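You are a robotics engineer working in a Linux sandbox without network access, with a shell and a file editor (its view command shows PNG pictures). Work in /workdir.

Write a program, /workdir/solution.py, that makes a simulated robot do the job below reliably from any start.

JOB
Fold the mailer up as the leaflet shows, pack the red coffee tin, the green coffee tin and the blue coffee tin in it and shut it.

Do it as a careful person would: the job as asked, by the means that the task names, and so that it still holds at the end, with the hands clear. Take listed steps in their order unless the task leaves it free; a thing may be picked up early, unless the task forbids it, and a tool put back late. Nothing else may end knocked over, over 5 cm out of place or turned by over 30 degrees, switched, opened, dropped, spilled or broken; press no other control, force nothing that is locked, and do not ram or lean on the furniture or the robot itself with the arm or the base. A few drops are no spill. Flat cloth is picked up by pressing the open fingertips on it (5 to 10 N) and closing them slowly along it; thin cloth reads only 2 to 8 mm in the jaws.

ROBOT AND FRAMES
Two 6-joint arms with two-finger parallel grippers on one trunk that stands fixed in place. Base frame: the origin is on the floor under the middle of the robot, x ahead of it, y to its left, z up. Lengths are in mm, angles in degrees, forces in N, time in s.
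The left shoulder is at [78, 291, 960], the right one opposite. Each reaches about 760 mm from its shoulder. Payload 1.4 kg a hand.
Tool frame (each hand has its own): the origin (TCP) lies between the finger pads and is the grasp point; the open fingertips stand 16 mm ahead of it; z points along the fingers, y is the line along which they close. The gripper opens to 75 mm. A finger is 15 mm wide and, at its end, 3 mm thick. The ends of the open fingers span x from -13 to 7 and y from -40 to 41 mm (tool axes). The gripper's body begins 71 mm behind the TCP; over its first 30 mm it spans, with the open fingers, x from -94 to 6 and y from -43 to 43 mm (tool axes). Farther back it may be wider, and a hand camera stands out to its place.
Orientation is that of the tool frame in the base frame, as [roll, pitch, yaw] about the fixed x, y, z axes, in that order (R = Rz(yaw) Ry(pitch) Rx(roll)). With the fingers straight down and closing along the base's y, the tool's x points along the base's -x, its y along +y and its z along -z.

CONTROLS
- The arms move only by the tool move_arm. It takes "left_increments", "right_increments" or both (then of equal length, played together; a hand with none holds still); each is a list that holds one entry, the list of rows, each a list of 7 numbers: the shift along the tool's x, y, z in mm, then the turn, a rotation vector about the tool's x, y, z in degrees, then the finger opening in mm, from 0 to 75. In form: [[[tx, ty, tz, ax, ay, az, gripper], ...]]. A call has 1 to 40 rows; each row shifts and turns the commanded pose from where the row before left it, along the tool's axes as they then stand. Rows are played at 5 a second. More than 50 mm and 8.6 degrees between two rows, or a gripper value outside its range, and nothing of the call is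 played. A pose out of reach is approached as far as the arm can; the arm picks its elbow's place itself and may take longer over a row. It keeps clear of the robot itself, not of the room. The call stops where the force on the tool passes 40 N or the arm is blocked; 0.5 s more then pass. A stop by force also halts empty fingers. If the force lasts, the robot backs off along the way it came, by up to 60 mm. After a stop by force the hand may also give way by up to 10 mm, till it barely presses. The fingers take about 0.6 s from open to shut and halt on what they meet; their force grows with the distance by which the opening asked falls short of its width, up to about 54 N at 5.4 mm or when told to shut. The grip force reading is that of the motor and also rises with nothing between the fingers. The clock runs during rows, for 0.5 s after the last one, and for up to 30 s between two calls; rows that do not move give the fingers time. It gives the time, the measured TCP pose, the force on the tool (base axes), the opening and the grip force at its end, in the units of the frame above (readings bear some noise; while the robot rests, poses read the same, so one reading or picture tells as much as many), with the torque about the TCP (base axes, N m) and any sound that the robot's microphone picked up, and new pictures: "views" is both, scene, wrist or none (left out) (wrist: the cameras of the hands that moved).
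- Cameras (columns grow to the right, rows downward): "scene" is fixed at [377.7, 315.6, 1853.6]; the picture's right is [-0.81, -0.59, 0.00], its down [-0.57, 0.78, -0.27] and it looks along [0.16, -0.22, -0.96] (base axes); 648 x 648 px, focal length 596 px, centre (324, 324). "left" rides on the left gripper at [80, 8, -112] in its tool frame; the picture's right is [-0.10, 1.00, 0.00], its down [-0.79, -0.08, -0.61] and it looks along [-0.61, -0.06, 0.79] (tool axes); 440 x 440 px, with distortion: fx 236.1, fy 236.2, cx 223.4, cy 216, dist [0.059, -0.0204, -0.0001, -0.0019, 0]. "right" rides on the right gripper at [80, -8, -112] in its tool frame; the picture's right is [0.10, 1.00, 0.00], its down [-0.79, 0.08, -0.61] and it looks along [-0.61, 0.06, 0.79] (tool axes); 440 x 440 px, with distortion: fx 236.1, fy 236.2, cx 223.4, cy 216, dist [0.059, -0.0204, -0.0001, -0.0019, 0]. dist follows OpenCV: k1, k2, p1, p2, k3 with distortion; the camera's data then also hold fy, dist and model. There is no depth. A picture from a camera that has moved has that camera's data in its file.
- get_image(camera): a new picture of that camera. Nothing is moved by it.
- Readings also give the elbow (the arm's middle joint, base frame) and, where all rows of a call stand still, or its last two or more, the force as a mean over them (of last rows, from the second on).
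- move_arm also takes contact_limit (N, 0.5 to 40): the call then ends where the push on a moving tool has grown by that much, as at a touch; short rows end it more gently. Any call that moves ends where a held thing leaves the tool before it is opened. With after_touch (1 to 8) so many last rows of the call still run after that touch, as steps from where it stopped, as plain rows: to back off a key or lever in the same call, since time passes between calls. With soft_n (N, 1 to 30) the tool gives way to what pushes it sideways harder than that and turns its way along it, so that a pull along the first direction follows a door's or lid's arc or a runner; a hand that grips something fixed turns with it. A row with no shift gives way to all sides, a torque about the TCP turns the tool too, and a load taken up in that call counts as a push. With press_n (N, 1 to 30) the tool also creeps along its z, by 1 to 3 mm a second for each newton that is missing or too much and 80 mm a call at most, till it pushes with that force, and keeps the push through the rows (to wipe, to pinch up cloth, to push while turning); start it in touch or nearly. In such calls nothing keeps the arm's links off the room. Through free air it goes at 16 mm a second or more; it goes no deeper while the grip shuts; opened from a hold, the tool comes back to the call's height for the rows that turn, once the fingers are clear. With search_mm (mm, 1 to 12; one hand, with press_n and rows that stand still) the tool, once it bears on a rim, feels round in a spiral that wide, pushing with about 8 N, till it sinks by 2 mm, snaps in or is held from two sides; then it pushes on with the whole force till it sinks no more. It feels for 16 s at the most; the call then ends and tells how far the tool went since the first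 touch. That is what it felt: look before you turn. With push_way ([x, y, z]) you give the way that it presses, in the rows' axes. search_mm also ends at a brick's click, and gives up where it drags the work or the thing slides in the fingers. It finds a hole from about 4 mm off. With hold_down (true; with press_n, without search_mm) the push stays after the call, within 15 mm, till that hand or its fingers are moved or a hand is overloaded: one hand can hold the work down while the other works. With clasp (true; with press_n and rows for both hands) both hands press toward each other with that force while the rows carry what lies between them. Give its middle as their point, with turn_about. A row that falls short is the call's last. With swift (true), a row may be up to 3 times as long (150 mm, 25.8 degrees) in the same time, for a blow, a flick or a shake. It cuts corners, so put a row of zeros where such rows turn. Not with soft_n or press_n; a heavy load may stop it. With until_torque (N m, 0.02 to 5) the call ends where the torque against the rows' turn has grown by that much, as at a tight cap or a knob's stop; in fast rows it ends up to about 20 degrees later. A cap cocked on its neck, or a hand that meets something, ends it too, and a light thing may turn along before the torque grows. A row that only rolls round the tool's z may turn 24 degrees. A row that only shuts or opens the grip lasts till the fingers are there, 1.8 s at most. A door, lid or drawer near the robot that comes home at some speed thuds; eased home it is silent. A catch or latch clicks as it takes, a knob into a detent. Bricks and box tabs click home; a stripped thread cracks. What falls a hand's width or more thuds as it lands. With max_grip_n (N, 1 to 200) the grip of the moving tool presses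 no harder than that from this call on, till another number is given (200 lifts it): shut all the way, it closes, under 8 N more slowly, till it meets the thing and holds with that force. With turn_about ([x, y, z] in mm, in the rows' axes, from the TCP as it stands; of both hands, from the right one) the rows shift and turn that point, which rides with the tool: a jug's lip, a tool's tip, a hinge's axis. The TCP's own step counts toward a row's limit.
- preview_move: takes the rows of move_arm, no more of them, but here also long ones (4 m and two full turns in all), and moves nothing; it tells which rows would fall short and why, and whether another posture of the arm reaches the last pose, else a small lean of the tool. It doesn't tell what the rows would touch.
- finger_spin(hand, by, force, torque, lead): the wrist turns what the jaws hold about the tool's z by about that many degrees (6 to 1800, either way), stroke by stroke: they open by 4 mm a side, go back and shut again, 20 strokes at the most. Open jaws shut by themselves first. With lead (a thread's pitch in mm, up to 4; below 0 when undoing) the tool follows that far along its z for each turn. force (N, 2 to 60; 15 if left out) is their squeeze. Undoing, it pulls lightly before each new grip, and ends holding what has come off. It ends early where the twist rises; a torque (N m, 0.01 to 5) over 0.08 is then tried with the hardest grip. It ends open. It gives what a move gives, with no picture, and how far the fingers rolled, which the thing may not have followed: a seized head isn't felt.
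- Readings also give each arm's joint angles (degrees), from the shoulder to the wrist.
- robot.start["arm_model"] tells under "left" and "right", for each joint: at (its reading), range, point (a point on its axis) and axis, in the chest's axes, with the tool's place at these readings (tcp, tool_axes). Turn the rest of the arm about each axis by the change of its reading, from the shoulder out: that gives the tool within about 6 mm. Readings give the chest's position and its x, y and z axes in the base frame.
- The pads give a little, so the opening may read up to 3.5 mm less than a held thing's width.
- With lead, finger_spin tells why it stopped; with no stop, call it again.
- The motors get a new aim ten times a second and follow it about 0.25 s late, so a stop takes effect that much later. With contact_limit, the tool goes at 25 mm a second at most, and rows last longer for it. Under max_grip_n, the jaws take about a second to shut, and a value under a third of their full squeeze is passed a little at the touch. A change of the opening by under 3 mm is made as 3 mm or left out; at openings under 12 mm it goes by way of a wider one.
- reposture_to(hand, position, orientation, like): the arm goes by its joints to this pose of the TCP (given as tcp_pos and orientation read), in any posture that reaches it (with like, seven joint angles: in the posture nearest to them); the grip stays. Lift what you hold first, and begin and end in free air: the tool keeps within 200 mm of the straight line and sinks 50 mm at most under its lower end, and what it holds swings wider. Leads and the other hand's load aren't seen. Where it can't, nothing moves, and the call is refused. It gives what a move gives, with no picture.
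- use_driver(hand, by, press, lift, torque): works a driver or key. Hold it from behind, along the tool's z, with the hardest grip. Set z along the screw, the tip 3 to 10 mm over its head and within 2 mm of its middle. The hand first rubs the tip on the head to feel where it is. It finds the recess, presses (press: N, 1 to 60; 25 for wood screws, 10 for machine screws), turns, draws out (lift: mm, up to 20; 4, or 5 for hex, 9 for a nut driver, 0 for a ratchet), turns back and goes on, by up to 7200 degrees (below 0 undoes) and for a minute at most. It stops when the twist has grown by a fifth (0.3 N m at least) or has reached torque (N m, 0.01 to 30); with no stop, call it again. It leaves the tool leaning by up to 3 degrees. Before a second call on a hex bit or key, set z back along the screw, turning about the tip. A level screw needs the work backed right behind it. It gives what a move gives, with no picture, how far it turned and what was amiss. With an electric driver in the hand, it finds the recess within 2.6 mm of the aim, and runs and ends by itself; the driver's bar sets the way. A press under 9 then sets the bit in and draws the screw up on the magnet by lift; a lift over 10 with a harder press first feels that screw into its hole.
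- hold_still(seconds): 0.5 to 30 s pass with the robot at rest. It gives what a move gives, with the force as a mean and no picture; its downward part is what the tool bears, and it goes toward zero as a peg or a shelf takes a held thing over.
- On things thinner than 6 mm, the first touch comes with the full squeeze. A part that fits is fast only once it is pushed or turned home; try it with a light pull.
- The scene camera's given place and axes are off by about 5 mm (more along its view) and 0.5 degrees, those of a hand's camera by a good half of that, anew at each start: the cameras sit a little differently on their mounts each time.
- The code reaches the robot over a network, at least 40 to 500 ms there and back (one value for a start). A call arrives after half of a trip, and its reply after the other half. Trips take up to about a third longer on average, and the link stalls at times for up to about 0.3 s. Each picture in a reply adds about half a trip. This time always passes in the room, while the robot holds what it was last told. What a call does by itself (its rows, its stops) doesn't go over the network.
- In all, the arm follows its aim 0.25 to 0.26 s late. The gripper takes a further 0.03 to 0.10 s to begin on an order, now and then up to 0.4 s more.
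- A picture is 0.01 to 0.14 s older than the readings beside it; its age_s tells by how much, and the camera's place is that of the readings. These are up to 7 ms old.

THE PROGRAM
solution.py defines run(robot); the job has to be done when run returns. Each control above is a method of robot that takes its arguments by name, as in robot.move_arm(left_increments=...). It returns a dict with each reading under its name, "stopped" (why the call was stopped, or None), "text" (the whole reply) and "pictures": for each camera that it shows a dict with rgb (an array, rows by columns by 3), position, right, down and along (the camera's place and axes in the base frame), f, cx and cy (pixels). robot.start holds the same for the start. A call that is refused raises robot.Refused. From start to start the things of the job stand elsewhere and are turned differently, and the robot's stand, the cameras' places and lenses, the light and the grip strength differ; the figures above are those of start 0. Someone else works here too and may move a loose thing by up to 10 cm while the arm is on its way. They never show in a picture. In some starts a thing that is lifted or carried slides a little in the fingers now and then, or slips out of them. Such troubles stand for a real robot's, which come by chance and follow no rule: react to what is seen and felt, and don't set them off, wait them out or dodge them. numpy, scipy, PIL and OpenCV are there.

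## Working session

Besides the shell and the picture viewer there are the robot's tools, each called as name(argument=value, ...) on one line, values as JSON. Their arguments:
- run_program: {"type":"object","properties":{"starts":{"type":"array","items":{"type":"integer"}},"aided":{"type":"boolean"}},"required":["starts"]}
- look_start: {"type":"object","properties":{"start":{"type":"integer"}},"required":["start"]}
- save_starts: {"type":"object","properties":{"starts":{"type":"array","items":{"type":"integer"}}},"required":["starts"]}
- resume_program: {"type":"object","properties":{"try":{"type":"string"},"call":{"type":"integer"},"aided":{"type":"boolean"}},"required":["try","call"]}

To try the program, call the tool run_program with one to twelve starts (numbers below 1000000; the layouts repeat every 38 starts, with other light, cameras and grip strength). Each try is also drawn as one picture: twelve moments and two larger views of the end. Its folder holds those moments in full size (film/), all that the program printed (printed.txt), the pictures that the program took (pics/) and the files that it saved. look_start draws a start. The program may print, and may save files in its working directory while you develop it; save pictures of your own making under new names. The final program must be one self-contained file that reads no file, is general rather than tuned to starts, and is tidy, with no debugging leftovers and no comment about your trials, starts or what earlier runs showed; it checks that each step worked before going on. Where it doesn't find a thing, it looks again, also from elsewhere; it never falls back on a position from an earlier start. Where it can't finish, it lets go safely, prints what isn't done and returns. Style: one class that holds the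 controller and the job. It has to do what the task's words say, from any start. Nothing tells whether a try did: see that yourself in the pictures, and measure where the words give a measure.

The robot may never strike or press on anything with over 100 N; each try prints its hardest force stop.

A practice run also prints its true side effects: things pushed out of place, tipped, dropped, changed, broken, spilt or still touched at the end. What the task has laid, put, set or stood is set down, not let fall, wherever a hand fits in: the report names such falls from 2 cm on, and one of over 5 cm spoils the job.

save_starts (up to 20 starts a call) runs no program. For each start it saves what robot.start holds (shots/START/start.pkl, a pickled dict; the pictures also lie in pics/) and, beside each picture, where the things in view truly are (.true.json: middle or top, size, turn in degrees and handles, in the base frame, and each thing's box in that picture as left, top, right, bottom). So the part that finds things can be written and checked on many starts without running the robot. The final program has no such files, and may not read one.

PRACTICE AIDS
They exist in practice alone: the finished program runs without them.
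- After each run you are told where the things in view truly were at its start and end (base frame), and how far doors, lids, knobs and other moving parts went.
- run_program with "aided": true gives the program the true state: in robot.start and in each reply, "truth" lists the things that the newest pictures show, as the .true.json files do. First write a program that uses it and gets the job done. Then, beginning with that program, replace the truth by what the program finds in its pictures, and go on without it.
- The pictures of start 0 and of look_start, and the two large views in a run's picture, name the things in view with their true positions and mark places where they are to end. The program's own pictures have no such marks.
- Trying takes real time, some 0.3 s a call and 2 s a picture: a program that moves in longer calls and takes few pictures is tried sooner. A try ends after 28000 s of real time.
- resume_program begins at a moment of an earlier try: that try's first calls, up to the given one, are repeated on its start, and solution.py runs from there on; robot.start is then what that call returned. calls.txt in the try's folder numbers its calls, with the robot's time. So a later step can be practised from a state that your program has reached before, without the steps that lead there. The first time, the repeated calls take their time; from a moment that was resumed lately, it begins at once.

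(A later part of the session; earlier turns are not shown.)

```bash
cd /workdir; cat p/g_steps.py | head -420
```

```text
    # ------------------------------------------------------------ holding and pushing the mailer

    def pin(self, hand, approach, R, force):
        """Sets the shut fingers on the last point of the approach and leans on it."""
        spot = tip_at(approach[-1], R)
        self.travel({hand: tip_at(approach[0], R)})
        self.confirm()
        self.go({hand: [tip_at(p, R) for p in approach[1:-1]] + [shift(0, 0, 11) @ spot]})
        self.go({hand: [spot, Way(spot, 0, -force * Z)]}, step=4, rest=1)

    def unpin(self, hand, *shifts):
        T = self.aim(hand)
        self.go({hand: [T, shift(0, 0, 8) @ T]}, step=6)
        self.go({hand: [shift(*s) @ T for s in shifts]})

    def pin_floor(self, hand, out, force):
        x = SIDE[hand] * out
        self.pin(hand, [(x, -25, 130), (x, 0, 70), (x, 5, 3)], along_jaws(hand, 30, 15), force)

    def unpin_floor(self, hand):
        self.unpin(hand, (0, -5, 67), (0, -30, 127), (SIDE[hand] * 100, -45, 150))

    def pin_tin(self, hand):
        x, y = max((self.packed or SPOTS).values(), key=lambda spot: SIDE[hand] * spot[0])
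        self.pin(hand, [(1.5 * x, -55, 130), (x, y - 8, 75), (x, y, 41)], along_jaws(hand, 30, 28), 22)

    def unpin_tin(self, hand):
        self.unpin(hand, (0, -8, 35), (SIDE[hand] * 30, -45, 90), (SIDE[hand] * 150, -50, 110))

    def drag(self, moves):
        """Takes the mailer through these moves with a fingertip on each flat side panel."""
        places = [self.place @ D for D in (moves[0], moves[len(moves) // 2], moves[-1])]

        def way(spot):
            return unit(carry(moves[-1], spot) - spot)

        def hold(hand, spot, turn, lean, spin):
            azimuth = joints(hand, places[1] @ pose(spot, axes(-Z, X)))[0]
            T = tip_at(spot, leaning(azimuth - place_of(self.place)[2] + turn, lean, spin))
            room = min(self.room(hand, shift(0, 0, z) @ T, 0, 30, place)
                       for place, z in zip(places + places[::2], (0, 0, 0, 90, 90)))
            dig = digging(hand, self.place @ T, self.place[:3, :3] @ way(spot))
            cost = 14 * max(dig - .2, 0) + 3 * max(-dig - .4, 0) + abs(np.array([lean, turn, spin, spot[1]])) @ [.08, .03, .01, .03]
            return min(room, 18) - cost, T

        holds = {hand: max((hold(hand, np.array([SIDE[hand] * 145, y, 3.]), turn, lean, spin)
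                            for y in (0, -45) for lean in (0, 12, 25, 38) for turn in (0, -40, 40, -80, 80)
                            for spin in (0, -60, 60)), key=lambda h: h[0])[1] for hand in HANDS}
        self.travel({hand: shift(0, 0, 90) @ T for hand, T in holds.items()})
        self.confirm()
        self.go({hand: [shift(0, 0, 11) @ T] for hand, T in holds.items()})
        self.go({hand: [T, Way(T, 0, -11 * Z)] for hand, T in holds.items()}, step=4, rest=1)
        push = {hand: 6 * way(carry(T, TIP)) - 11 * Z for hand, T in holds.items()}
        for D in moves[1:] + moves[-1:]:
            self.go({hand: [Way(D @ T, 0, push[hand])] for hand, T in holds.items()}, step=8, rest=1)
            lag = {hand: (carry(D @ T, TIP) - carry(self.now(hand), TIP)) * [1, 1, 0] for hand, T in holds.items()}
            for hand in HANDS:
                change = .2 * lag[hand] + .5 * (self.load(hand)[0][2] - 11) * Z
                push[hand] = np.clip(push[hand] + change, [-11, -11, -20], [11, 11, -6])
            if max(map(norm, lag.values())) > 28:
                break
        ends = {hand: pose(-lag[hand]) @ D @ T for hand, T in holds.items()}
        self.go({hand: [Way(T, 0, -11 * Z), T, shift(0, 0, 12) @ T] for hand, T in ends.items()}, step=6)
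        self.go({hand: [shift(0, 0, 90) @ T] for hand, T in ends.items()})
        return D

    def slide(self, moves):
        """Takes the mailer through these moves by its front wall."""
        places = [self.place @ D for D in (moves[0], moves[len(moves) // 2], moves[-1])]

        def hold(hand, out, lean):
            T = tip_at([SIDE[hand] * out, -66.5, 45], along_jaws(hand, lean))
            room = min(self.room(hand, shift(0, 0, z) @ T, 30, 35, place) for place in places for z in (0, 60))
            return min(room, 16) - .05 * abs(lean - 15) - .05 * abs(out), hand, T

        _, hand, T = max((hold(h, out, lean) for h in HANDS for out in (-45, 45, 65) for lean in (0, 15, 30, 45)),
                         key=lambda h: h[0])
        aside = shift(0, -55 * cos(self.fold['front']), 0)
        self.travel({hand: shift(0, 0, 60) @ aside @ T}, 30)
        self.confirm()
        self.go({hand: [aside @ T, T]}, step=15, rest=1)
        self.go({hand: [Way(grip=0)]}, rest=4, max_grip_n=20)
        self.go({hand: [D @ T for D in moves]}, step=12, rest=2)
        T = moves[-1] @ T
        self.go({hand: [Way(T, 30), T, T, shift(0, 0, 60) @ T]}, step=20, max_grip_n=200)
        return moves[-1]

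    def bring_to_station(self, name):
        """Moves the mailer to where the arms have reach and room for this step."""
        for _ in range(4):
            station = self.choose_station(name)
            if station is None:
                return
            here = place_of(self.place)
            count = 2 + int((norm((station - here)[:2]) + 2.5 * abs(station - here)[2]) / 25)
            moves = [inv(self.place) @ on_table(*(here + (station - here) * t)) for t in np.linspace(0, 1, count)]
            self.place = self.place @ (self.slide if self.fold['front'] > 70 else self.drag)(moves)
            self.look()

    # ------------------------------------------------------------ folding the tray

    def lift_edge(self, name):
        """Bends a flat panel up a little: one finger pins its crease while the other rolls its edge up."""
        panel, roll = PANELS[name], 39 if 'inner' in name else 42
        out, axis = panel.out, np.cross(panel.out, Z)
        edge = np.array([*EDGES[name], 0.]) + (0, 9, -9)[self.attempt % 3] * axis
        length = dot(edge - panel.hinge, out)
        grip = min(length + (11, 8)[self.attempt % 2], 75)

        def hold(hand, across, ahead):
            R = rot(axis, -5) @ axes(-across * sin(ahead) - Z * cos(ahead), across)
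            inner = np.array([np.interp(ahead, [-10, -5, 5, 10], [-1, 2.5, 2.5, 6]),
                              -np.sign(R[:, 1] @ out) * grip / 2, 14])
            T = tip_at(edge + 7 * out, R, inner * [1, -1, 1])
            rolled = about(edge - (grip - 7) * out, axis, roll + 5) @ shift(*-7 * out) @ T
            room = min(self.room(hand, A, grip, 45) for A in (T, shift(0, 0, 70) @ T, rolled, shift(0, 0, 40) @ rolled))
            return min(room, 12) - .2 * abs(ahead) + .001 * self.reach(hand, self.place @ T), hand, T, inner

        _, hand, T, inner = max((hold(h, across, ahead) for h in HANDS for across in (axis, -axis)
                                 for ahead in range(-30, 31, 5)), key=lambda h: h[0])
        outer = inner * [1, -1, 1]
        self.travel({hand: shift(0, 0, 70) @ T}, grip)
        self.confirm()
        self.go({hand: [shift(0, 0, 10) @ T]}, rest=1)
        self.go({hand: [T, Way(T, grip, -8 * Z, outer)]}, step=3, rest=1)
        for _ in range(4):
            T = self.now(hand)
            self.go({hand: [Way(about(carry(T, outer), axis, .7) @ T, grip, -22 * Z - 3 * out, inner)]}, step=5, rest=1)
            force, torque = self.load(hand)
            if 1000 * dot(torque, axis) < -grip / 7 * max(force[2], 1):
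                break
        self.go({hand: [Way(shift(*-3.5 * out) @ self.aim(hand), 0, -22 * Z - 5 * out, inner)]}, rest=6, max_grip_n=12)
        self.check(self.width(hand) > length - 8, 'the edge was missed')
        inner = inner * [1, self.width(hand) / grip, 1]
        pivot = np.r_[carry(self.now(hand), inner)[:2], carry(self.aim(hand), inner)[2]]
        T = tip_at(pivot, self.now(hand)[:3, :3], inner)
        self.expect({name: 14}, 4)
        self.go({hand: [Way(about(pivot, axis, a) @ T, 0, -23 * Z - 4 * out, inner) for a in (0, .7, 1.4, 2.2, 3.5, 5, roll)]},
                turn=2.5, rest=1)
        held, T = self.width(hand) > length - 10, self.aim(hand)
        self.go({hand: [Way(T, 0, -12 * Z, inner), Way(T, grip), T, shift(0, 0, 6) @ T]}, step=12, rest=1)
        self.go({hand: [shift(0, 0, 40) @ T]}, max_grip_n=200)
        if not held:
            self.expect({name: 0}, 8)
        self.check(held, 'the edge slipped from the fingers')
        self.done.add(name)

    def behind_back(self, angle, out, radius=None):
        """The left fingertip behind the back wall, or behind the lid that hangs on it."""
        radius = radius or np.interp(angle, [40, 90, 120, 143], [134, 150, 145, 120])
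        R = across_jaws('left', np.interp(angle, [30, 90, 130], [52, 40, 30]),
                        np.interp(angle, [15, 45, 80], [25, 15, 0]), np.interp(angle, [90, 150], [0, 10]))
        return tip_at([-out, 66.5 + radius * cos(angle), 1.5 + radius * sin(angle)], R)

    def raise_back(self):
        """Gets a finger under the lid by its lifted wing and swings the back wall up."""
        low = np.array([2.5, 39, 14])

        def wedge(angle, out):
            R = rot(X, max(angle - 10, 0) / 2) @ across_jaws('left', 66, 22)
            return Way(tip_at([-out, 66.5 + 134 * cos(angle), 1.5 + 134 * sin(angle)], R, low), 75)

        flat = self.fold['back'] < 18
        self.done.discard('left wing')
        self.travel({'left': wedge(15, 180).pose if flat else self.behind_back(15, 180)}, 75 * flat)
        self.pin('right', [(75, -25, 110), (75, -25, 3)], across_jaws('right', 50, 30), 22)
        self.expect({'back': 56}, 30, {'left wing': 6})
        if flat:
            self.go({'left': [wedge(4, 170), wedge(.6, 162)]}, step=8, rest=1)
            self.go({'left': [wedge(.6, 140), wedge(1, 115), wedge(5, 105), wedge(8, 95)]}, step=8)
            self.go({'left': [wedge(a, 95) for a in np.linspace(8, 78, 7)[1:]]}, step=12)
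            self.go({'left': [wedge(55, 95), wedge(32, 100), wedge(28, 175)]}, step=15)
        self.go({'left': [Way(grip=0), self.behind_back(10, 175), self.behind_back(4, 165)]}, rest=1)
        sweep = [self.behind_back(a, 105 if a < 40 else 88) for a in np.linspace(4, 108, 10)]
        self.go({'left': sweep}, step=13, rest=1)
        self.go({'left': sweep[:2:-1] + [self.behind_back(38, 200)]}, step=20)
        self.unpin('right', (70, 0, 50))

    def crease_back(self):
        """Presses the back wall far over, so that it stays upright when let go."""
        start = min(self.fold['back'] - 17, 40)
        self.travel({'left': self.behind_back(start, 200)})
        self.pin('right', [(143, -35, 80), (143, -35, 3)], across_jaws('right', 45, 10), 24)
        self.expect({'back': 84}, 20)
        self.expect({'lid': 1}, 0)
        self.expect({'left back ear': -31, 'right back ear': -31}, 15)
        self.go({'left': [self.behind_back(a, 88) for a in np.linspace(start, 143, 11)]}, step=14, rest=1)
        self.go({'left': [self.behind_back(a, 88, r) for a, r in ((146, 90), (143, 62), (140, 52))]}, step=12, rest=1)
        for a, force in ((150, 10), (160, 18), (163, 26)):
            push = force * np.array([0, -sin(a), cos(a)])
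            self.go({'left': [Way(self.behind_back(a - 5, 88, 52), 0, push)]}, step=6, rest=2)
        self.go({'left': [self.behind_back(a, 88, 52) for a in np.linspace(150, 60, 9)]
                 + [self.behind_back(40, 88, 70), self.behind_back(40, 200, 75)]}, step=15)
        self.unpin('right', (60, 0, 110))

    def raise_front(self):
        """Lifts the front wall by its edge and presses it far over."""
        def arc(angle, radius, wall=0, inward=0, onward=0):
            T = tip_at([75, -66.5 - radius * cos(angle), 1.5 + radius * sin(angle)],
                       along_jaws('right', 25, np.interp(angle, [60, 120], [22, 10])))
            return Way(T, 0, rot(X, -wall) @ [0, inward, onward])

        self.travel({'right': shift(0, 0, 100) @ arc(2, 75).pose})
        self.pin('left', [(-55, -5, 110), (-55, 20, 40), (-55, 22, 3)],
                 along_jaws('left', 27, np.interp(self.fold['back'], [88, 94], [16, 23])), 25)
        self.done.discard('front')
        self.expect({'front': 90}, 40)
        self.expect({'left front ear': -38, 'right front ear': -38}, 20)
        self.go({'right': [arc(8, 74), arc(2, 72)]}, step=20, rest=1)
        self.go({'right': [arc(2, 61), arc(2, 60, 13, 5)]}, step=5, rest=1)
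        self.go({'right': [arc(12, 59, 22, 5, 3), arc(25, 57, 35, 4, 4.5)]}, step=5, rest=1)
        self.go({'right': [arc(40, 54, 48, 2, 4.5), arc(55, 51, 62, 1, 4.5), arc(70, 50, 75, 0, 4.5),
                           arc(85, 50, 90, 0, 4.5)] + [arc(a, 50, a, 0, 5) for a in (100, 115, 130)]}, step=8, rest=1)
        for a, force in ((145, 10), (155, 18), (163, 25)):
            self.go({'right': [arc(a - 3, 50, a, 0, force)]}, step=6, rest=2)
        self.go({'right': [arc(a, 50) for a in (150, 130, 110, 90, 70, 60)] + [shift(0, -10, 70) @ arc(60, 50).pose]},
                step=15)
        self.unpin('left', (0, -15, 70), (-30, -40, 130))

    def fold_ear(self, hand, wall):
        """Swings an ear far in, so that it stays square when let go."""
        s, f = SIDE[hand], 1 if wall == 'back' else -1
        hinge, flat, inward = np.array([105 * s, 67.3 * f, 23.5]), s * X, -f * Y

        def arc(a):
            R = (across_jaws(hand, np.interp(a, [40, 160], [58, 50]), np.interp(a, [40, 160], [25, 52]))
                 if wall == 'back' else along_jaws(hand, 40, np.interp(a, [60, 160], [5, -12])))
            return tip_at(hinge + 42 * (flat * cos(a) + inward * sin(a)) + 4 * (flat * sin(a) - inward * cos(a)), R)

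        far = self.attempt > 0 or self.fold[f'{hand} {wall} ear'] < -52
        start, x, y = (-62, 120, 138) if far else (-32, 140, 120 if wall == 'back' else 127)
        path = ([(215, 0, 90), (205, y - 15, 45), (185, y, 24), (x, y, 24)] if wall == 'back' else
                [(x, -y, 100), (x, -y, 24)])
        path = [tip_at([s * x, y, z], arc(0)[:3, :3]) for x, y, z in path]
        self.travel({hand: path[0]})
        self.pin_floor(OTHER[hand], 40, 18)
        self.expect({f'{hand} {wall} ear': 86}, 40)
        self.go({hand: path[1:]})
        self.go({hand: [arc(a) for a in np.linspace(start, 172, 14)]}, step=14, rest=1)
        self.go({hand: [arc(a) for a in np.linspace(172, 65, 5)[1:]] + [shift(s * 50, -f * 10, 70) @ arc(65)]}, step=20)
        self.unpin_floor(OTHER[hand])

    def square_wall(self, wall):
        """Nudges a wall upright again that its ears have pushed outward."""
        f, x = (1, 92) if wall == 'back' else (-1, 50)
        R = across_jaws('right', 58) if wall == 'back' else along_jaws('right', 25, 15)
        path = [tip_at([x, f * (73.5 + 44 * cos(a)), 1.5 + 44 * sin(a)], R) for a in (60, 85, 105)]
        path = ([tip_at([205, 0, 110], R), tip_at([205, 100, 50], R)] if wall == 'back' else
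                [shift(0, 0, 60) @ path[0]]) + path
        self.travel({'right': path[0]})
        self.pin_floor('left', 50, 18)
        self.expect({wall: 89}, 8)
        self.go({'right': path[1:] + path[-2::-1]}, step=15)
        self.unpin_floor('left')
        self.done.add(f'square {wall}')

    def flatten_wing(self, hand):
        """Pushes a lifted wing back into the plane of the upright lid."""
        def at(x, y):
            return tip_at([SIDE[hand] * x, y, 135], across_jaws(hand, 50, 0, 10))

        self.travel({hand: at(140, 5)})
        self.expect({f'{hand} wing': 0}, 10)
        self.go({hand: [at(140, 35), at(140, 60), at(138, 85)]}, step=12, rest=1)
        self.go({hand: [at(140, 40), at(160, 5)]}, step=20)

    def roll_side(self, hand):
        """Raises a side wall, rolls its inner wall over the ears and presses the tabs home."""
        s = SIDE[hand]
        upper = np.sign(across_jaws(hand, 50)[2, 1])

        def tool(x, z, lean, pitch, at=TIP):
            return tip_at([s * x, -22, z], across_jaws(hand, lean) @ rot(Y, -pitch), at)

        def rise(a, radius, lean, pitch=0, inward=0, onward=0):
            return Way(tool(108.3 + radius * cos(a), 1.5 + radius * sin(a), lean, pitch), 0,
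                       rot(Y, -s * (a + 8)) @ [-s * inward, 0, onward])

        def scoop(a):
            """The open jaws, with the lower finger under the outer wall."""
            return Way(tool(108.3 + 42 * cos(a) + 3 * sin(a), 1.5 + 42 * sin(a) - 3 * cos(a), 57, 15,
                            [2.5, -upper * 39, 13]), 75)

        def roll(a, radius=42, force=0):
            """One finger pushes the inner wall round while the other backs the outer wall."""
            x = 108.3 - 6.8 * sin(a / 2) - radius * sin(a) + 3 * cos(a)
            z = 64.6 + 6.8 * cos(a / 2) + radius * cos(a) + 3 * sin(a)
            low, backing = np.interp(a, [90, 120, 150, 180], [42, 38, 28, 22.6]), np.interp(a, [75, 110], [116, 111.5])
            lean = min(angle_of(z - low, backing - x), 55)
            grip = min(max((backing - x) / cos(lean), (z - 56) / sin(max(lean, 1))) - 2.8, 75)
            at = np.array([2.5, upper * (grip / 2 + 1.4), 13])
            push = np.array([-s * max(cos(a - 18), 0), 0, -sin(a - 18)])
            return Way(tool(x, z, lean, 22, at), grip, force * push, at)

        def ridge(z, force):
            """The upper finger's face on the ridge of a wall whose top is not bent enough."""
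            at = np.array([2.5, upper * 25.4, 13])
            return Way(tool(96, z, 70, 12, at), 48, force * np.array([-.3 * s, 0, -1]), at)

        wall = self.fold[f'{hand} wall']
        rolled = self.fold[f'{hand} top'] + self.fold[f'{hand} inner'] > 70
        entry = scoop(np.clip(wall - 8, 5, 42)).pose @ shift(0, 0, -75) if rolled else rise(0, 142, 28).pose
        self.travel({hand: shift(0, 0, 70) @ entry})
        self.pin_floor(OTHER[hand], 35 if self.locked() else 50, 22)
        if self.locked() and self.fold[f'{hand} wing'] > 10:
            self.flatten_wing(hand)
            self.travel({hand: shift(0, 0, 70) @ entry})
        self.done -= {'square back', 'square front', f'{hand} inner'}
        self.expect({f'{hand} wall': 50, f'{hand} top': 20, f'{hand} inner': 20}, 20)
        self.maybe = [{f'{hand} {k}': a for k, a in state.items()} for state in
                      (LOCKED, {'wall': 55, 'top': 40, 'inner': 70}, {'wall': 0, 'top': 0, 'inner': 0})]
        if rolled:
            self.go({hand: [Way(entry, 75)] + [scoop(a) for a in np.linspace(np.clip(wall - 8, 5, 42), 88, 4)]}, step=12)
        else:
            self.go({hand: [rise(4, 142, 28), rise(1, 140, 28)]}, step=15, rest=1)
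            self.go({hand: [rise(1, 130, 28), rise(1, 129, 28, 0, 3)]}, step=5, rest=1)
            self.go({hand: [rise(8, 127, 30, 0, 3, 1), rise(16, 124, 36, 0, 3, 1.5), rise(28, 119, 44, 0, 2, 1.5)]},
                    step=7)
            self.go({hand: [rise(42, 112, 52), rise(55, 106, 54), rise(68, 94, 54, 8), rise(78, 84, 55, 16),
                            rise(86, 79, 55, 22, 0, 2)]}, step=12, rest=1)
        clicks, T = self.clicks, shift(0, 0, 8) @ roll(180).pose
        rocked = about(np.array([s * 111, 0, 30]), Y, s * 11) @ T
        for bent in (rolled, True, True):
            if bent:
                self.go({hand: [ridge(85, 0), ridge(72, 0)]}, step=10, rest=1)
                self.go({hand: [ridge(68, 12), ridge(64, 25), ridge(62, 25)]}, step=3, rest=2)
                self.go({hand: [ridge(64, 6), roll(130, 14, 4)]}, step=5, turn=4)
            else:
                self.go({hand: [roll(25, 10, 4)] + [roll(a, 10, 8) for a in (40, 55, 70, 85)]}, step=4, rest=1)
                self.go({hand: [roll(100, 11, 7), roll(115, 12, 6), roll(130, 14, 5)]}, step=4, rest=1)
            self.go({hand: [roll(140, 24, 2), roll(150, 36), roll(160)]}, step=5, rest=1)
            self.go({hand: [Way(T, 0)]}, step=6, rest=5, max_grip_n=28)
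            for _ in range(4):
                if self.width(hand) > 10.5:
                    self.go({hand: [rocked, rocked, rocked, T]}, turn=2.5, rest=2, max_grip_n=28)
            self.go({hand: [T]}, rest=2, max_grip_n=14)
            for force in (20, 26):
                if self.clicks == clicks:
                    self.go({hand: [Way(T, 0, -force * Z)]}, step=4, rest=3)
            self.go({hand: [shift(0, 0, -4) @ T]}, step=4)
            if self.clicks > clicks or self.rehearsal is not None:
                self.expect({'front': 89.3, 'back': 89.3, **{f'{hand} {k}': a for k, a in LOCKED.items()}}, 0)
                self.maybe = []
                break
            self.go({hand: [roll(a) for a in (160, 140, 120, 100)]}, step=8, max_grip_n=200)
        self.go({hand: [Way(grip=75 if self.maybe else 34)]}, rest=1, max_grip_n=200)
        T = self.aim(hand)
        self.go({hand: [T @ shift(0, 0, -55), shift(s * 30, -25, 45) @ T @ shift(0, 0, -55)]}, step=20)
        self.unpin_floor(OTHER[hand])

    # ------------------------------------------------------------ packing

    def best_grasp(self, hand, middle, lean, turns, grip, colour):
        """The room and the pose of the best grasp of an upright tin, of those with these azimuths."""
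        def rated(turn):
            T = pose(middle, leaning(turn, lean))
            room = min(self.room(hand, shift(0, 0, z) @ T, grip, 12, but=colour) for z in (0, 85))
            return min(room, 12) - .02 * abs(turn - np.mean(turns)), T

        return max(map(rated, turns), key=lambda grasp: grasp[0])

    def plan_carry(self, colour):
        """The hand, and the poses at which it takes a tin and sets it down.

        A tin that is too far off to go straight into the mailer is first brought nearer.
        """
        middle = carry(inv(self.place), self.tins[colour]) - (TIN_HEIGHT / 2 - 7) * Z
        hand = 'right' if middle[0] > -60 else 'left'

        def on_table_at(middle, lean):
            ahead = joints(hand, self.place @ pose(middle, axes(-Z, X)))[0] - place_of(self.place)[2]
            return self.best_grasp(hand, middle, lean, ahead + np.arange(-60, 61, 15), 75, colour)

        def inside(lean):
            return self.best_grasp(hand, np.r_[SPOTS[colour], TIN_HEIGHT / 2 + 9] + 3 * SIDE[hand] * X, lean,
                                   90 + 90 * SIDE[hand] + np.arange(-20, 21, 5), 68, colour)

        takes = [(lean, *on_table_at(middle, lean)) for lean in range(0, 51, 5)]
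        plans = [(min(room, there) - .05 * lean, take, put)
                 for lean, room, take in takes if room > 0 and lean <= 35 for there, put in [inside(lean)]]
        room, take, put = max(plans, key=lambda plan: plan[0], default=(-1, None, None))
        if room > 1:
            return hand, take, put
        lean, room, take = max(takes, key=lambda t: t[1] - .15 * t[0])
        self.check(room > -3, f'the {colour} tin is out of reach')
        spots = [np.array([x, self.place[1, 3] - SIDE[hand] * y, TABLE]) for y in range(210, 391, 30)
                 for x in np.arange(self.nearest + 70, 500, 30)]
        grasps = [on_table_at(carry(inv(self.place), p) + (TIN_HEIGHT / 2 + 6) * Z, lean)
                  for p in spots if self.keep_off(p) > TIN_RADIUS + 15]
        self.check(grasps, 'there is no room to set the tin down')
        return hand, take, max(grasps, key=lambda grasp: grasp[0] - .005 * norm(grasp[1][:2, 3]))[1]

    def pack(self, colour):
        """Carries a tin into the mailer, or nearer to it."""
        if colour not in self.tins:
            self.search_tins(colour)
        hand, take, put = self.plan_carry(colour)
        aside = SIDE[hand] * max(240, SIDE[hand] * take[0, 3])
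        way = [pose([aside, np.clip(take[1, 3], -25, 150), 115], take[:3, :3]),
               pose([SIDE[hand] * 210, -25, 115], put[:3, :3]), pose([put[0, 3], -25, 115], put[:3, :3])]
        inward = self.in_mailer(put[:3, 3])
        self.travel({hand: shift(0, 0, 40) @ way[0]}, 75)
        self.travel({hand: shift(0, 0, 70) @ take}, 75, rest=1, views='wrist')
        take = pose(self.tin_offset(hand, colour)) @ take
        self.go({hand: [shift(0, 0, 70) @ take, shift(0, 0, 25) @ take, take]}, step=15, rest=2)
        self.go({hand: [Way(grip=0)]}, rest=6, max_grip_n=30)
        self.check(abs(self.width(hand) - 2 * TIN_RADIUS) < 6, f'the {colour} tin was missed')
        del self.tins[colour]
        self.go({hand: [shift(0, 0, 33) @ take, shift(0, 0, 80) @ take]}, step=15, holding=True)
        self.go({hand: (way if inward else []) + [shift(0, 0, 75) @ put]}, by_joints=True, holding=True)
        self.check(self.width(hand) > 2 * TIN_RADIUS - 8, f'the {colour} tin was lost')
        self.go({hand: [shift(0, 0, 14) @ put, shift(0, 0, 5) @ put]}, step=15, rest=1, holding=True)
        self.go({hand: [put]}, step=3, rest=2, holding=True)
        self.check(self.width(hand) > 2 * TIN_RADIUS - 8, f'the {colour} tin was lost')
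        if inward:
            self.packed[colour] = self.now(hand)[:2, 3]
        self.go({hand: [Way(grip=68)]}, rest=3, max_grip_n=200)
        self.go({hand: [shift(0, 0, 65) @ put] + (way[:0:-1] if inward else [])})
```

```bash
cd /workdir; cat p/g_steps.py | tail -n +421; cat p/d_arms.py
```

```text
    # ------------------------------------------------------------ shutting

    def lid_frame(self, angle=None):
        """What takes a point of the upright lid to its place at this angle, or as the lid stands."""
        return about(np.array([0, 66.5, 64.5]), X, self.fold['lid'] if angle is None else angle)

    def fold_wing(self, hand):
        """Takes a wing by its faces and turns it in, then pushes it far over."""
        s, lid = SIDE[hand], self.lid_frame()
        hinge, finger = np.array([97.2 * s, 67.5, 132]), np.sign(along_jaws(hand, 0)[1, 1])
        start = np.clip(self.fold[f'{hand} wing'], 0, 70)

        def out(a):
            return np.array([s * cos(a), -sin(a), 0])

        def held(a):
            return lid @ tip_at(hinge + 30 * out(a), along_jaws(hand, 58, 0, a))

        def pushed(a, force=3.5):
            grip = np.interp(a, [75, 100], [10, 30])
            at = np.array([2.5, finger * (grip / 2 + 1.4), 14])
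            spot = hinge + np.interp(a, [75, 105], [32, 42]) * out(a) + 3 * out(a - 90) + [0, np.interp(a, [100, 160], [0, 6]), -4]
            return Way(lid @ tip_at(spot, along_jaws(hand, 58, 0, np.interp(a, [75, 130], [70, 80])), at),
                       grip, force * out(a + 90), at)

        self.travel({hand: held(start) @ shift(0, 0, -50)}, 50)
        self.pin_tin(OTHER[hand])
        self.expect({f'{hand} wing': 50}, 25)
        self.go({hand: [held(start)]}, step=20, rest=1)
        self.go({hand: [Way(grip=0)]}, rest=5, max_grip_n=20)
        self.check(self.width(hand) > 1, 'the wing was missed')
        self.go({hand: [held(a) for a in np.linspace(start, 70, 8)]}, rest=1)
        self.go({hand: [pushed(a) for a in np.linspace(80, 172, 12)]}, step=10, rest=2, max_grip_n=200)
        self.expect({f'{hand} wing': 91}, 0 if f'{hand} wing folded' in self.done else 4)
        self.maybe = [] if f'{hand} wing folded' in self.done else [{f'{hand} wing': a} for a in (10, 35, 55)]
        self.done.add(f'{hand} wing folded')
        last = pushed(100).pose
        self.go({hand: [pushed(a, 0) for a in np.linspace(154, 100, 4)]
                 + [shift(s * 12, -8, 0) @ last, shift(s * 25, -55, 25) @ last]}, step=20)
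        self.travel({hand: tip_at([s * 215, -65, 150], along_jaws(hand, 20))})
        self.unpin_tin(OTHER[hand])

    def fold_tuck(self):
        """Takes the tuck flap by its faces and rolls it over."""
        hinge, lid, start = np.array([0, 66.5, 191.5]), self.fold['lid'], np.clip(self.fold['tuck'], 0, 50)
        upright = tip_at(hinge + [62, 0, 30], axes([-cos(35), 0, -sin(35)], -Z))

        def held(tuck, lid):
            return self.lid_frame(lid) @ about(hinge, X, tuck) @ upright

        self.travel({'right': held(start, lid) @ shift(0, 0, -70)}, 50)
        self.pin_tin('left')
        self.expect({'tuck': 50}, 25, {'lid': 8})
        self.go({'right': [held(start, lid)]}, step=20, rest=1)
        self.go({'right': [Way(grip=0)]}, rest=5, max_grip_n=25)
        self.check(self.width('right') > 1, 'the tuck flap was missed')
        self.go({'right': [held(start + (70 - start) * t, lid * (1 - t)) for t in np.linspace(.1, 1, 10)]
                 + [held(85, -5), held(95, -12), held(103, -18)]}, rest=1)
        self.go({'right': [held(90, -10), held(70, 0), held(52, 3)]}, rest=1)
        self.go({'right': [Way(grip=36), Way(grip=36), held(52, 3) @ shift(0, 0, -55)]}, max_grip_n=200)
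        self.unpin_tin('left')

    def shut_lid(self):
        """Bends the tuck flap in with one finger, brings the lid down with the other and presses it home."""
        hinge, finger = np.array([35, 66.5, 64.5]), np.sign(along_jaws('right', 0)[1, 1])

        def out(a):
            return np.array([0, -sin(a), cos(a)])

        def wedged(lid, tuck, ahead, gap, force=0, off=3):
            spot = hinge + 127 * out(lid) + 45 * out(lid + tuck) + off * out(lid + tuck - 90)
            grip = (3 + gap - dot(spot - hinge, out(lid - 90))) / cos(lid - ahead) - 2.8
            at = np.array([2.5, -finger * (grip / 2 + 1.4), 14])
            return Way(tip_at(spot, along_jaws('right', 20, ahead), at), grip, -force * out(lid), at)

        def pressed(lid, ahead=5, grip=75, force=0):
            at = np.array([2.5, finger * (grip / 2 + 1.4), 14])
            return Way(tip_at(hinge + 96 * out(lid) + 3 * out(lid - 90), along_jaws('right', 20, ahead), at),
                       grip, force * out(lid + 90), at)

        lid, upright = (self.fold['lid'], False) if self.lid_lowered() else (0, True)
        bends = [(1, 50, 12, 14, 0), (4, 56, 11, 12, 3), (8, 72, 9, 10, 5), (12, 92, 7, 7, 5), (15, 106, 5, 3, 5),
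                 (17, 119, 3, -1, 5)]
        gain = np.interp(lid, [35, 55], [1, .2])
        bends = [wedged(lid + gain * a, tuck, lid + gain * a + ahead - a, gap, force)
                 for a, tuck, ahead, gap, force in bends if upright or tuck > min(self.fold['tuck'], 100) - 16]
        first = (pressed(50) if lid > 66 else
                 wedged(lid + 1, 50 if upright else min(self.fold['tuck'], 100), lid + 14, 14, 0, 22 if upright else 14))
        self.travel({'right': shift(70, 0, 10) @ first.pose}, first.grip)
        if upright:
            self.pin_tin('left')
        else:
            self.confirm()
        self.expect({'lid': 42, 'tuck': 70}, 8)
        self.maybe = [{'lid': 2, 'tuck': 55}, {'lid': 66, 'tuck': 105}, SHUT]
        self.go({'right': [first]})
        if lid <= 66:
            self.go({'right': bends}, step=6, rest=1)
            if upright:
                self.unpin_tin('left')
            for angles, force in (((28, 40), 4), ((50, 58), 3), ((63, 68), 2)):
                if angles[0] > lid + 15 * gain:
                    self.go({'right': [wedged(a, 119, a - 14, -1, force) for a in angles]}, step=5.5, turn=4, rest=1)
            self.go({'right': [pressed(70, 40, 44, 3), pressed(72, 25, 52, 4)]}, step=5, turn=4)
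        self.go({'right': [pressed(74, force=4)]}, step=5, turn=4, rest=1)
        self.go({'right': [pressed(a, force=5) for a in (78, 84, 88)]}, step=5, rest=1)
        if carry(self.now('right'), pressed(88).at)[2] < 82:
            self.go({'right': [pressed(89, force=14)]}, step=5, rest=3)
        if carry(self.now('right'), pressed(88).at)[2] < 73:
            self.expect(SHUT, 4)
            self.maybe = [{'lid': 45, 'tuck': 65}, {'left wing': 0}, {'right wing': 0}]
        self.go({'right': [pressed(89), pressed(80), pressed(50), shift(120, 0, 60) @ pressed(50).pose]}, step=8)

    # ------------------------------------------------------------ the job

    def steps(self):
        """The steps in their order, each with how it is done and how it is seen to be done."""
        steps = []

        def add(name, is_done, *act):
            steps.append((name, partial(*act), is_done))

        def past(crease, least):
            return lambda: self.fold[crease] > least

        def lifted(name):
            corners = carry(panel_frames(self.fold)[NAMES.index(name)], PANELS[name].outline)
            return name in self.done or corners[:, 2].max() > 25

        def squared(wall):
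            return self.locked() or f'square {wall}' in self.done and self.fold[wall] > 84

        for name in EDGES:
            add(f'lift the {name} edge', partial(lifted, name), self.lift_edge, name)
        add('raise the back wall', past('back', 42), self.raise_back)
        add('crease the back wall', past('back', 68), self.crease_back)
        add('raise the front wall', past('front', 68), self.raise_front)
        for hand in HANDS[::-1]:
            for wall in ('back', 'front'):
                add(f'fold the {hand} {wall} ear', past(f'{hand} {wall} ear', 62), self.fold_ear, hand, wall)
        for wall in ('back', 'front'):
            add(f'square the {wall} wall', partial(squared, wall), self.square_wall, wall)
        for hand in HANDS[::-1]:
            add(f'lock the {hand} side', lambda hand=hand: hand in self.locked(), self.roll_side, hand)
        for colour in COLOURS:
            add(f'pack the {colour} tin', lambda colour=colour: colour in self.packed, self.pack, colour)
        for hand in HANDS:
            add(f'fold the {hand} wing', past(f'{hand} wing', 68), self.fold_wing, hand)
        add('fold the tuck flap', past('tuck', 35), self.fold_tuck)
        add('shut the lid', past('lid', 80), self.shut_lid)
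        return steps

    def undone(self):
        return [(name, act) for name, act, is_done in self.steps() if not is_done()]

    def see_to(self, name, act):
        """Makes one attempt at a step, and looks at what has come of it."""
        self.attempt = self.attempts[name]
        self.attempts[name] += 1
        if self.attempt == TRIES or self.lid_lowered() and act.func != self.shut_lid:
            raise LookupError(f'could not {name}')
        try:
            self.bring_to_station(name)
            act()
        except RuntimeError as trouble:
            print(f'{name}: {trouble}')
            self.let_go()
            if self.fold['back'] > 30:
                self.doubt = {'lid': 3, 'tuck': 3, 'left wing': 6, 'right wing': 4, **self.doubt}
        self.look()

    def work(self):
        try:
            self.calibrate()
            self.rehearse()
            while self.undone():
                self.see_to(*self.undone()[0])
            print('The mailer is folded, packed and shut.')
        except (LookupError, RuntimeError, self.robot.Refused) as trouble:
            self.let_go()
            print(f'Stopped: {trouble}. Not done: {", ".join(name for name, _ in self.undone())}.')


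def run(robot):
    Packer(robot).work()

# ---------------------------------------------------------------- the arms

TIP = np.array([2.5, 0, 14])                           # the end of the shut fingers, tool frame
STIFFNESS = np.array([300, 380, 220, 13, 13.5, 10.])   # of the joints, N m / rad
FLEX = .13                                             # give that the joints' readings miss
UPPER_ARM, FOREARM, ELBOW_BEND = 264., 252.2, 13.77
BULK = np.array([[85, 0, -122, 25], [-44, 0, -166, 40], [-10, 30, -90, 22], [-10, -30, -90, 22],
                 [-75, 30, -90, 22], [-75, -30, -90, 22], [0, 0, 10, 12.]])   # balls round a hand
Way = namedtuple('Way', 'pose grip force at', defaults=(None, None, None, TIP))


def shoulder(hand):
    return np.array([60., -300. * SIDE[hand], 960.])


def bearings(azimuth):
    zero = np.zeros_like(azimuth)
    return np.stack([cos(azimuth), sin(azimuth), zero], -1), np.stack([-sin(azimuth), cos(azimuth), zero], -1)


def solve_arm(hand, T):
    """The joint angles for tool poses in the base frame, and how far the arm is stretched."""
    x, z = T[..., :3, 0], T[..., :3, 2]
    wrist = T[..., :3, 3] - 166.5 * z - 44 * x - shoulder(hand)
    azimuth = angle_of(wrist[..., 1], wrist[..., 0])
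    radial, across = bearings(azimuth)
    pitch = angle_of(dot(z, radial), z[..., 2]) % 360
    link = radial * sin(pitch)[..., None] + Z * cos(pitch)[..., None]
    r, h = dot(wrist - 73.9 * link, radial) - 20, (wrist - 73.9 * link)[..., 2]
    stretch = np.hypot(r, h)
    elbow = np.degrees(np.arccos(np.clip(
        (stretch ** 2 - UPPER_ARM ** 2 - FOREARM ** 2) / (2 * UPPER_ARM * FOREARM), -1, 1)))
    q2 = angle_of(r, h) - angle_of(FOREARM * sin(elbow), UPPER_ARM + FOREARM * cos(elbow))
    q3 = elbow + ELBOW_BEND
    q5 = np.degrees(np.arcsin(np.clip(dot(z, across), -1, 1)))
    x0 = np.cross(across, link)
    return np.stack([azimuth, q2, q3, pitch - q2 - q3, q5, angle_of(dot(x, np.cross(z, x0)), dot(x, x0))], -1), stretch


def joints(hand, T):
    return solve_arm(hand, T)[0]


def arm_chain(hand, q):
    """The points from shoulder to wrist, and the tool's pose, for one set of joint angles."""
    radial, across = bearings(q[0])
    upper, fore, link = (radial * sin(a) + Z * cos(a) for a in (q[1], q[1] + q[2] - ELBOW_BEND, q[1:4].sum()))
    chain = np.cumsum([shoulder(hand) + 20 * radial, UPPER_ARM * upper, FOREARM * fore, 73.9 * link], 0)
    z, x0 = link * cos(q[4]) + across * sin(q[4]), np.cross(across, link)
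    x = x0 * cos(q[5]) + np.cross(z, x0) * sin(q[5])
    return chain, pose(chain[-1] + 166.5 * z + 44 * x, axes(z, x))


def tool_at(hand, q):
    return arm_chain(hand, q)[1]


def reach_margin(hand, T, offsets):
    """About how many mm tool poses keep from the arm's limits and from the robot's trunk."""
    q, stretch = solve_arm(hand, T)
    balls = T[..., :3, :3] @ BULK[:, :3].T + T[..., :3, 3:]
    trunk = np.hypot(np.maximum(balls[..., 0, :] - 150, 0), np.maximum(balls[..., 2, :] - 850, 0)) - BULK[:, 3]
    wrist = T[..., :3, 3] - 166.5 * T[..., :3, 2] - 44 * T[..., :3, 0]
    chest = np.hypot(np.maximum(wrist[..., 0] - 60, 0), np.maximum(abs(wrist[..., 1]) - 200, 0)) - 115
    spare = 3 * ([118, 175, 88, 88, 118] - abs(q - offsets)[..., 1:])
    return np.min([trunk.min(-1), chest, spare.min(-1), UPPER_ARM + FOREARM - stretch], 0)


def joint_lead(hand, q, force, at):
    """How far the soft joints must be led for the tool point to push with this force."""
    J = np.array([carry(tool_at(hand, q + d), at) - carry(tool_at(hand, q), at) for d in np.eye(6) * .01])
    return np.degrees(J / 1000 / np.radians(.01) @ force / STIFFNESS) * (1 + FLEX)


def digging(hand, T, way):
    """How much harder the fingertip presses down for each newton that holds it back along this way."""
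    q = joints(hand, T)
    along, up = (carry(tool_at(hand, q + joint_lead(hand, q, f, TIP)), TIP)[2] - carry(T, TIP)[2] for f in (way, Z))
    return along / up


@cache
def hand_points(hand, grip):
    """Points on the fingers, the gripper's body, the camera and the wrist, tool frame."""
    points = []
    for z in np.arange(14, -72, -7.):
        back = np.interp(-z, [-16, 0, 24, 39, 48, 50], [-3, -20, -40, -60, -85, -94])
        thick = np.interp(14 - z, [0, 20, 40, 65, 85], [2.75, 6, 11, 21, 24])
        for x in np.linspace(back, 7, max(2, int((7 - back) / 14))):
            y = min(grip / 2 + (thick if x > -45 else min(thick, 10)), max(43, grip / 2 + 3))
            points += [(x, y, z), (x, -y, z)]
    points += [(x, y, z) for x in np.linspace(-94, 6, 6) for y in (-43, 0, 43) for z in (-71, -101)]
    points += [(85 + x, y - 8 * SIDE[hand], z - 122) for x in (-17, 17) for y in (-15, 15) for z in (-17, 17)]
    points += [(x, 0, -118) for x in range(0, 70, 15)]
    points += [(33 * cos(a) - 44, 33 * sin(a), z) for a in range(0, 360, 45) for z in (-125, -165, -195)]
    return np.array(points)


def arm_points(hand, T):
    """Points on the wrist motor, which juts out sideways, and under the forearm, base frame."""
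    q = joints(hand, T)
    (_, elbow, bend, wrist), across = arm_chain(hand, q)[0], bearings(q[0])[1]
    out = unit(np.cross(T[:3, 2], across))
    ring = np.arange(0, 360, 45)[:, None]
    motor = [wrist + out * length + 28 * (across * cos(ring) + np.cross(out, across) * sin(ring)) for length in (50, 78)]
    under = unit(np.cross(across, bend - elbow))
    return np.concatenate(motor + [p + 42 * (across * cos(ring) + under * sin(ring)) for p in np.linspace(elbow, bend, 6)])


def tip_at(p, R, at=TIP):
    """The tool pose that puts a tool point at p."""
    return pose(np.asarray(p, float) - R @ at, R)


def across_jaws(hand, lean, yaw=0, ahead=0):
    """Leaning in from the hand's own side, camera toward the robot, jaws closing across the mailer."""
    s = SIDE[hand]
    return rot(X, ahead) @ rot(Z, -s * yaw) @ axes([-s * sin(lean), 0, -cos(lean)], -Y)


def along_jaws(hand, lean, ahead=0, yaw=0):
    """Leaning in from the hand's own side, camera outward, jaws closing from front to back."""
    s = SIDE[hand]
    return rot(Z, -s * yaw) @ rot(X, ahead) @ axes([-s * sin(lean), 0, -cos(lean)], s * X)


def leaning(azimuth, lean, spin=0):
    """Leaning out along an azimuth with the camera behind, then spun about the fingers."""
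    return rot(Z, azimuth) @ axes([sin(lean), 0, -cos(lean)], -X) @ rot(Z, spin)
```

```bash
cd /workdir; cat p/e_control.py
```

```text
# ---------------------------------------------------------------- the controller and the job

SPOTS = {'red': (-56, -14), 'green': (56, -14), 'blue': (0, 7)}   # where the tins go in the mailer
EDGES = {'right inner': (238, 0), 'front': (-55, -128.7), 'left inner': (-238, 0), 'left wing': (-150, 195)}
TRIES = 7
PARKS = (45, 70, 20, -50)   # how far an arm may be swung outward to clear the view
LOCKED = {'wall': 90, 'top': 81, 'inner': 98, 'front ear': 90, 'back ear': 90}
SHUT = {'lid': 90, 'tuck': 89}
STATIONS = np.array([(x, y, yaw) for x in range(330, 491, 10) for y in range(0, 301, 10)
                     for yaw in range(-110, -54, 5)], float)


class Packer:
    """Looks, does the first step that is still to be done, and looks again.

    Poses given to go and travel are in the mailer's frame. A step that goes wrong raises
    RuntimeError and is tried again; LookupError means that the job cannot go on.
    """

    def __init__(self, robot):
        self.robot, self.reply = robot, robot.start
        self.offsets = {h: np.zeros(6) for h in HANDS}      # true less read joint angles
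        self.mounts = {h: np.eye(4) for h in HANDS}         # true against given camera poses
        self.command = {h: self.reading(h) for h in HANDS}  # what the robot was told
        self.target = dict(self.command)                    # where the tool should truly be
        self.lead = {h: np.zeros(6) for h in HANDS}
        self.grip = {h: 75. for h in HANDS}
        self.astray = True                                  # the commands aren't known exactly
        self.clicks = 0
        self.camera = camera_pose(robot.start['pictures']['scene'])
        self.picture = None
        self.place = on_table(400, 120, -90)
        self.fold = dict.fromkeys(NAMES[1:], 0.)
        self.doubt = {}                                     # about what the last step has left
        self.maybe = []                                     # what else it may have left
        self.done = set()                                   # what is done but hardly shows
        self.attempts, self.attempt = Counter(), 0
        self.tins, self.packed = {}, {}                     # loose: base frame; packed: mailer's frame
        self.board, self.leaflet = None, None
        self.nearest = 0.                                   # the mailer's least x for the table's edge
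        self.rehearsal, self.stages = None, {}

    # ------------------------------------------------------------ moving

    def reading(self, hand):
        R = Rotation.from_euler('xyz', self.reply[f'{hand}_orientation'], degrees=True).as_matrix()
        return pose(self.reply[f'{hand}_tcp_pos'], R)

    def true_joints(self, hand):
        q = joints(hand, self.reading(hand))
        return q + self.offsets[hand] - FLEX * (joints(hand, self.command[hand]) - q)

    def now(self, hand):
        if self.rehearsal is not None:
            return self.aim(hand)
        return inv(self.place) @ tool_at(hand, self.true_joints(hand))

    def aim(self, hand):
        return inv(self.place) @ self.target[hand]

    def reach(self, hand, T):
        return reach_margin(hand, T, self.offsets[hand])

    def width(self, hand):
        return self.reply[f'{hand}_grip_width']

    def load(self, hand):
        """The force and the torque on the tool, in the mailer's axes."""
        force = self.reply.get(f'{hand}_mean force', self.reply[f'{hand}_contact_force'])
        return force @ self.place[:3, :3], self.reply[f'{hand}_torque'] @ self.place[:3, :3]

    def check(self, fine, trouble):
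        if not fine and self.rehearsal is None:
            raise RuntimeError(trouble)

    def settle(self, hand):
        """Takes the place where the tool is as the one it was told."""
        self.command[hand], self.lead[hand] = self.reading(hand), np.zeros(6)
        self.target[hand] = tool_at(hand, self.true_joints(hand))

    def rows_to(self, ways, step, turn, by_joints):
        """The rows, equally many for each hand, that lead on to these ways."""
        legs, count = {}, 1
        for hand, way in ways.items():
            start = self.target[hand]
            end = start if way.pose is None else self.place @ way.pose
            lead = self.lead[hand] if way.pose is None else np.zeros(6)
            if way.force is not None:
                lead = joint_lead(hand, joints(hand, end), self.place[:3, :3] @ way.force, way.at)
            if way.grip is not None:
                self.grip[hand] = float(np.clip(way.grip, 0, 75))
            legs[hand] = start, end, lead

        def commands(hand, n):
            start, end, lead = legs[hand]
            first, last, whole = joints(hand, start), joints(hand, end), twist(inv(start) @ end)
            return [self.command[hand]] + [
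                tool_at(hand, (first + (last - first) * t if by_joints else joints(hand, start @ motion(whole * t)))
                        - self.offsets[hand] + self.lead[hand] + (lead - self.lead[hand]) * t)
                for t in np.arange(1, n + 1) / n]

        while True:
            chains = {hand: commands(hand, count) for hand in legs}
            rows = {hand: [twist(inv(a) @ b) for a, b in zip(c, c[1:])] for hand, c in chains.items()}
            longest = max(max(norm(r[:3]) / step, norm(r[3:]) / turn) for rs in rows.values() for r in rs)
            if longest < 1.15:
                break
            self.check(count < 200, 'no smooth way for the arm')
            count = int(np.ceil(count * longest))
        for hand, (_, end, lead) in legs.items():
            self.command[hand], self.target[hand], self.lead[hand] = chains[hand][-1], end, lead
        return {hand: [[*map(float, r), self.grip[hand]] for r in rs] for hand, rs in rows.items()}

    def go(self, plan, step=30, turn=7, rest=0, by_joints=False, holding=False, **options):
        """Leads each hand of the plan through its ways (or plain poses), in rows of about step mm."""
        plan = {hand: [w if isinstance(w, Way) else Way(w) for w in ways] for hand, ways in plan.items()}
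        if self.rehearsal is not None:
            for hand, ways in plan.items():
                for way in ways:
                    before = self.aim(hand)
                    self.grip[hand] = self.grip[hand] if way.grip is None else way.grip
                    self.target[hand] = self.target[hand] if way.pose is None else self.place @ way.pose
                    self.rehearsal.append((hand, self.aim(hand) if by_joints else before, self.aim(hand),
                                           self.grip[hand]))
            return
        rows, ends = {hand: [] for hand in plan}, []
        for k in range(max(map(len, plan.values()))):
            leg = self.rows_to({h: ways[min(k, len(ways) - 1)] for h, ways in plan.items()}, step, turn, by_joints)
            for hand in plan:
                rows[hand] += leg[hand]
            ends.append(len(rows[hand]))
        for hand in plan:
            rows[hand] += [[0.] * 6 + [self.grip[hand]]] * rest
        views = options.pop('views', 'none')
        for first in range(0, ends[-1] + rest, 40):
            shown = {'views': views} if first + 40 >= ends[-1] + rest and views != 'none' else {}
            self.reply = self.robot.move_arm(
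                **{f'{hand}_increments': [rows[hand][first:first + 40]] for hand in plan}, **options, **shown)
            self.clicks += str(self.reply.get('heard')).count('click')
            stopped = self.reply['stopped']
            if stopped or 'out of reach' in self.reply['text']:
                slipped = bool(stopped) and 'left the tool' in stopped
                for hand in HANDS if stopped and not slipped else plan:
                    self.settle(hand)
                self.astray = True
                self.check(slipped and not holding, stopped or 'out of reach')
                row = re.search(r'row (\d+)', stopped)
                k = np.searchsorted(ends, first + int(row.group(1))) if row else 0
                self.go({hand: ways[min(k, len(ways) - 1):] for hand, ways in plan.items()},
                        step, turn, rest, by_joints, views=views, **options)
                return

    def keep_off(self, points, but=None):
        """How far each point (base frame) keeps from the loose tins, their board and the leaflet."""
        flat, height = points[..., :2], points[..., 2] - TABLE
        gaps = [tin_distance(top, points) for colour, top in self.tins.items() if colour != but]
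        if self.board is not None:
            gaps.append(np.hypot(np.maximum(outside(self.board, flat), 0), np.maximum(height - BOARD_HEIGHT, 0)))
        if self.leaflet is not None:
            gaps.append(outside(self.leaflet, flat - height[..., None] * [.3, 0]))
        return np.min(gaps + [np.full(height.shape, 999.)], 0)

    def room(self, hand, T, grip=0, tips=0, place=None, but=None):
        """The least of a pose's reach margin and its hand's distance to things; tips mm are left out."""
        place = self.place if place is None else place
        points = hand_points(hand, grip)
        T = place @ T
        points = np.r_[carry(T, points[points[:, 2] <= 14 - tips]), arm_points(hand, T)]
        near = carry(inv(place), points)
        return min(self.reach(hand, T), self.keep_off(points, but).min(), near[:, 2].min(),
                   card_distance(self.fold, near),
                   *(tin_distance([*spot, TIN_HEIGHT + 3], near).min() for spot in self.packed.values()))

    def raised(self, hand, T, by):
        """The pose that the tool has after the arm is swung up at the shoulder."""
        return inv(self.place) @ tool_at(hand, joints(hand, self.place @ T) + [0, -by, by / 3, 0, 0, 0])

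    def route(self, hand, T, grip, wanted):
        """Poses that lead by the joints to T with room to spare, or with as much as there is."""
        start = self.aim(hand)
        if self.rehearsal is not None:
            return [T]
        wanted = min(wanted, self.room(hand, start, grip) - 3, self.room(hand, T, grip) - 3)

        def room_along(poses):
            q = [joints(hand, self.place @ A) for A in [start] + poses]
            return min(self.room(hand, inv(self.place) @ tool_at(hand, a + (b - a) * t), grip)
                       for a, b in zip(q, q[1:]) for t in np.arange(1, 11) / 10)

        best = (-np.inf, None)
        for up, down in ((0, 0), (0, 12), (12, 0), (12, 12), (0, 26), (26, 0), (26, 26), (40, 40)):
            poses = [self.raised(hand, start, up)] * (up > 0) + [self.raised(hand, T, down)] * (down > 0) + [T]
            best = max(best, (room_along(poses), poses), key=lambda c: c[0])
            if best[0] >= wanted:
                break
        return best[1]

    def travel(self, plan, grip=0, wanted=25, **options):
        """Takes each hand of the plan through free air to its pose."""
        self.go({hand: [Way(A, grip) for A in self.route(hand, T, self.grip[hand] if grip is None else grip, wanted)]
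                 for hand, T in plan.items()}, by_joints=True, **options)

    def park(self, azimuths=PARKS):
        """Raises the hands to where the arms hide the least of the work from the scene camera."""
        eye = self.camera[:3, 3]
        work = np.array([*carry(self.place, mark_points(panel_frames(self.fold))[::4]), *self.tins.values()])
        if not self.tins:
            work = np.array([(x, y, TABLE) for x in range(250, 700, 60) for y in range(-400, 450, 60)])
        sight = unit(work - eye)

        def hidden(hand, q):
            chain, T = arm_chain(hand, q)
            chain = np.r_[chain, carry(T, [[-44, 0, -90], [0, 0, 0], [85, 0, -122]])]
            body = np.linspace(chain[:-1], chain[1:], 5).reshape(-1, 3) - eye
            return np.clip(85 - norm(np.cross(body[:, None], sight), axis=-1).min(0), 0, 40).sum()

        postures = {hand: min((np.array([-SIDE[hand] * a, 5, 90, 80, 0, 0.]) for a in azimuths if a > 0 or hand == 'left'),
                              key=partial(hidden, hand)) for hand in HANDS}
        try:
            self.travel({hand: inv(self.place) @ tool_at(hand, q) for hand, q in postures.items()}, None, max_grip_n=200)
        except RuntimeError as trouble:
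            print(f'parking: {trouble}')
            self.let_go()
        if self.astray:
            for hand, q in postures.items():
                self.reposture(hand, q)
            self.astray = False

    def reposture(self, hand, true):
        """Goes to these true joint angles by an absolute command, which ends any doubt about it."""
        q, s = true - self.offsets[hand], SIDE[hand]
        self.command[hand], self.target[hand], self.lead[hand] = tool_at(hand, q), tool_at(hand, true), np.zeros(6)
        self.reply = self.robot.reposture_to(
            hand=hand, position=self.command[hand][:3, 3].tolist(),
            orientation=Rotation.from_matrix(self.command[hand][:3, :3]).as_euler('xyz', degrees=True).tolist(),
            like=np.array([s * q[0], q[1], 0, q[2], q[3], 90 - s * q[4], s * q[5]]).tolist())

    def let_go(self):
        """Eases off, opens the fingers a little and backs both hands out of the work."""
        for hand in HANDS:
            T = self.now(hand)
            gripping = self.width(hand) > self.grip[hand] + 1.5
            grip = min(self.width(hand) + 20, 75) if gripping else self.grip[hand]
            if gripping or self.room(hand, T, grip) < 35:
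                ways = [T @ shift(0, 0, -80), shift(0, 0, 80) @ T, shift(0, 0, 50) @ T @ shift(0, 0, -50),
                        self.raised(hand, T, 14)]
                out = max(ways, key=lambda A: min(self.room(hand, A, grip), 40) + A[2, 3] / 50)
                try:
                    self.go({hand: [Way(T, grip), T, T, out]}, step=15, by_joints=True, max_grip_n=200)
                except RuntimeError as trouble:
                    print(f'backing the {hand} hand out: {trouble}')
```

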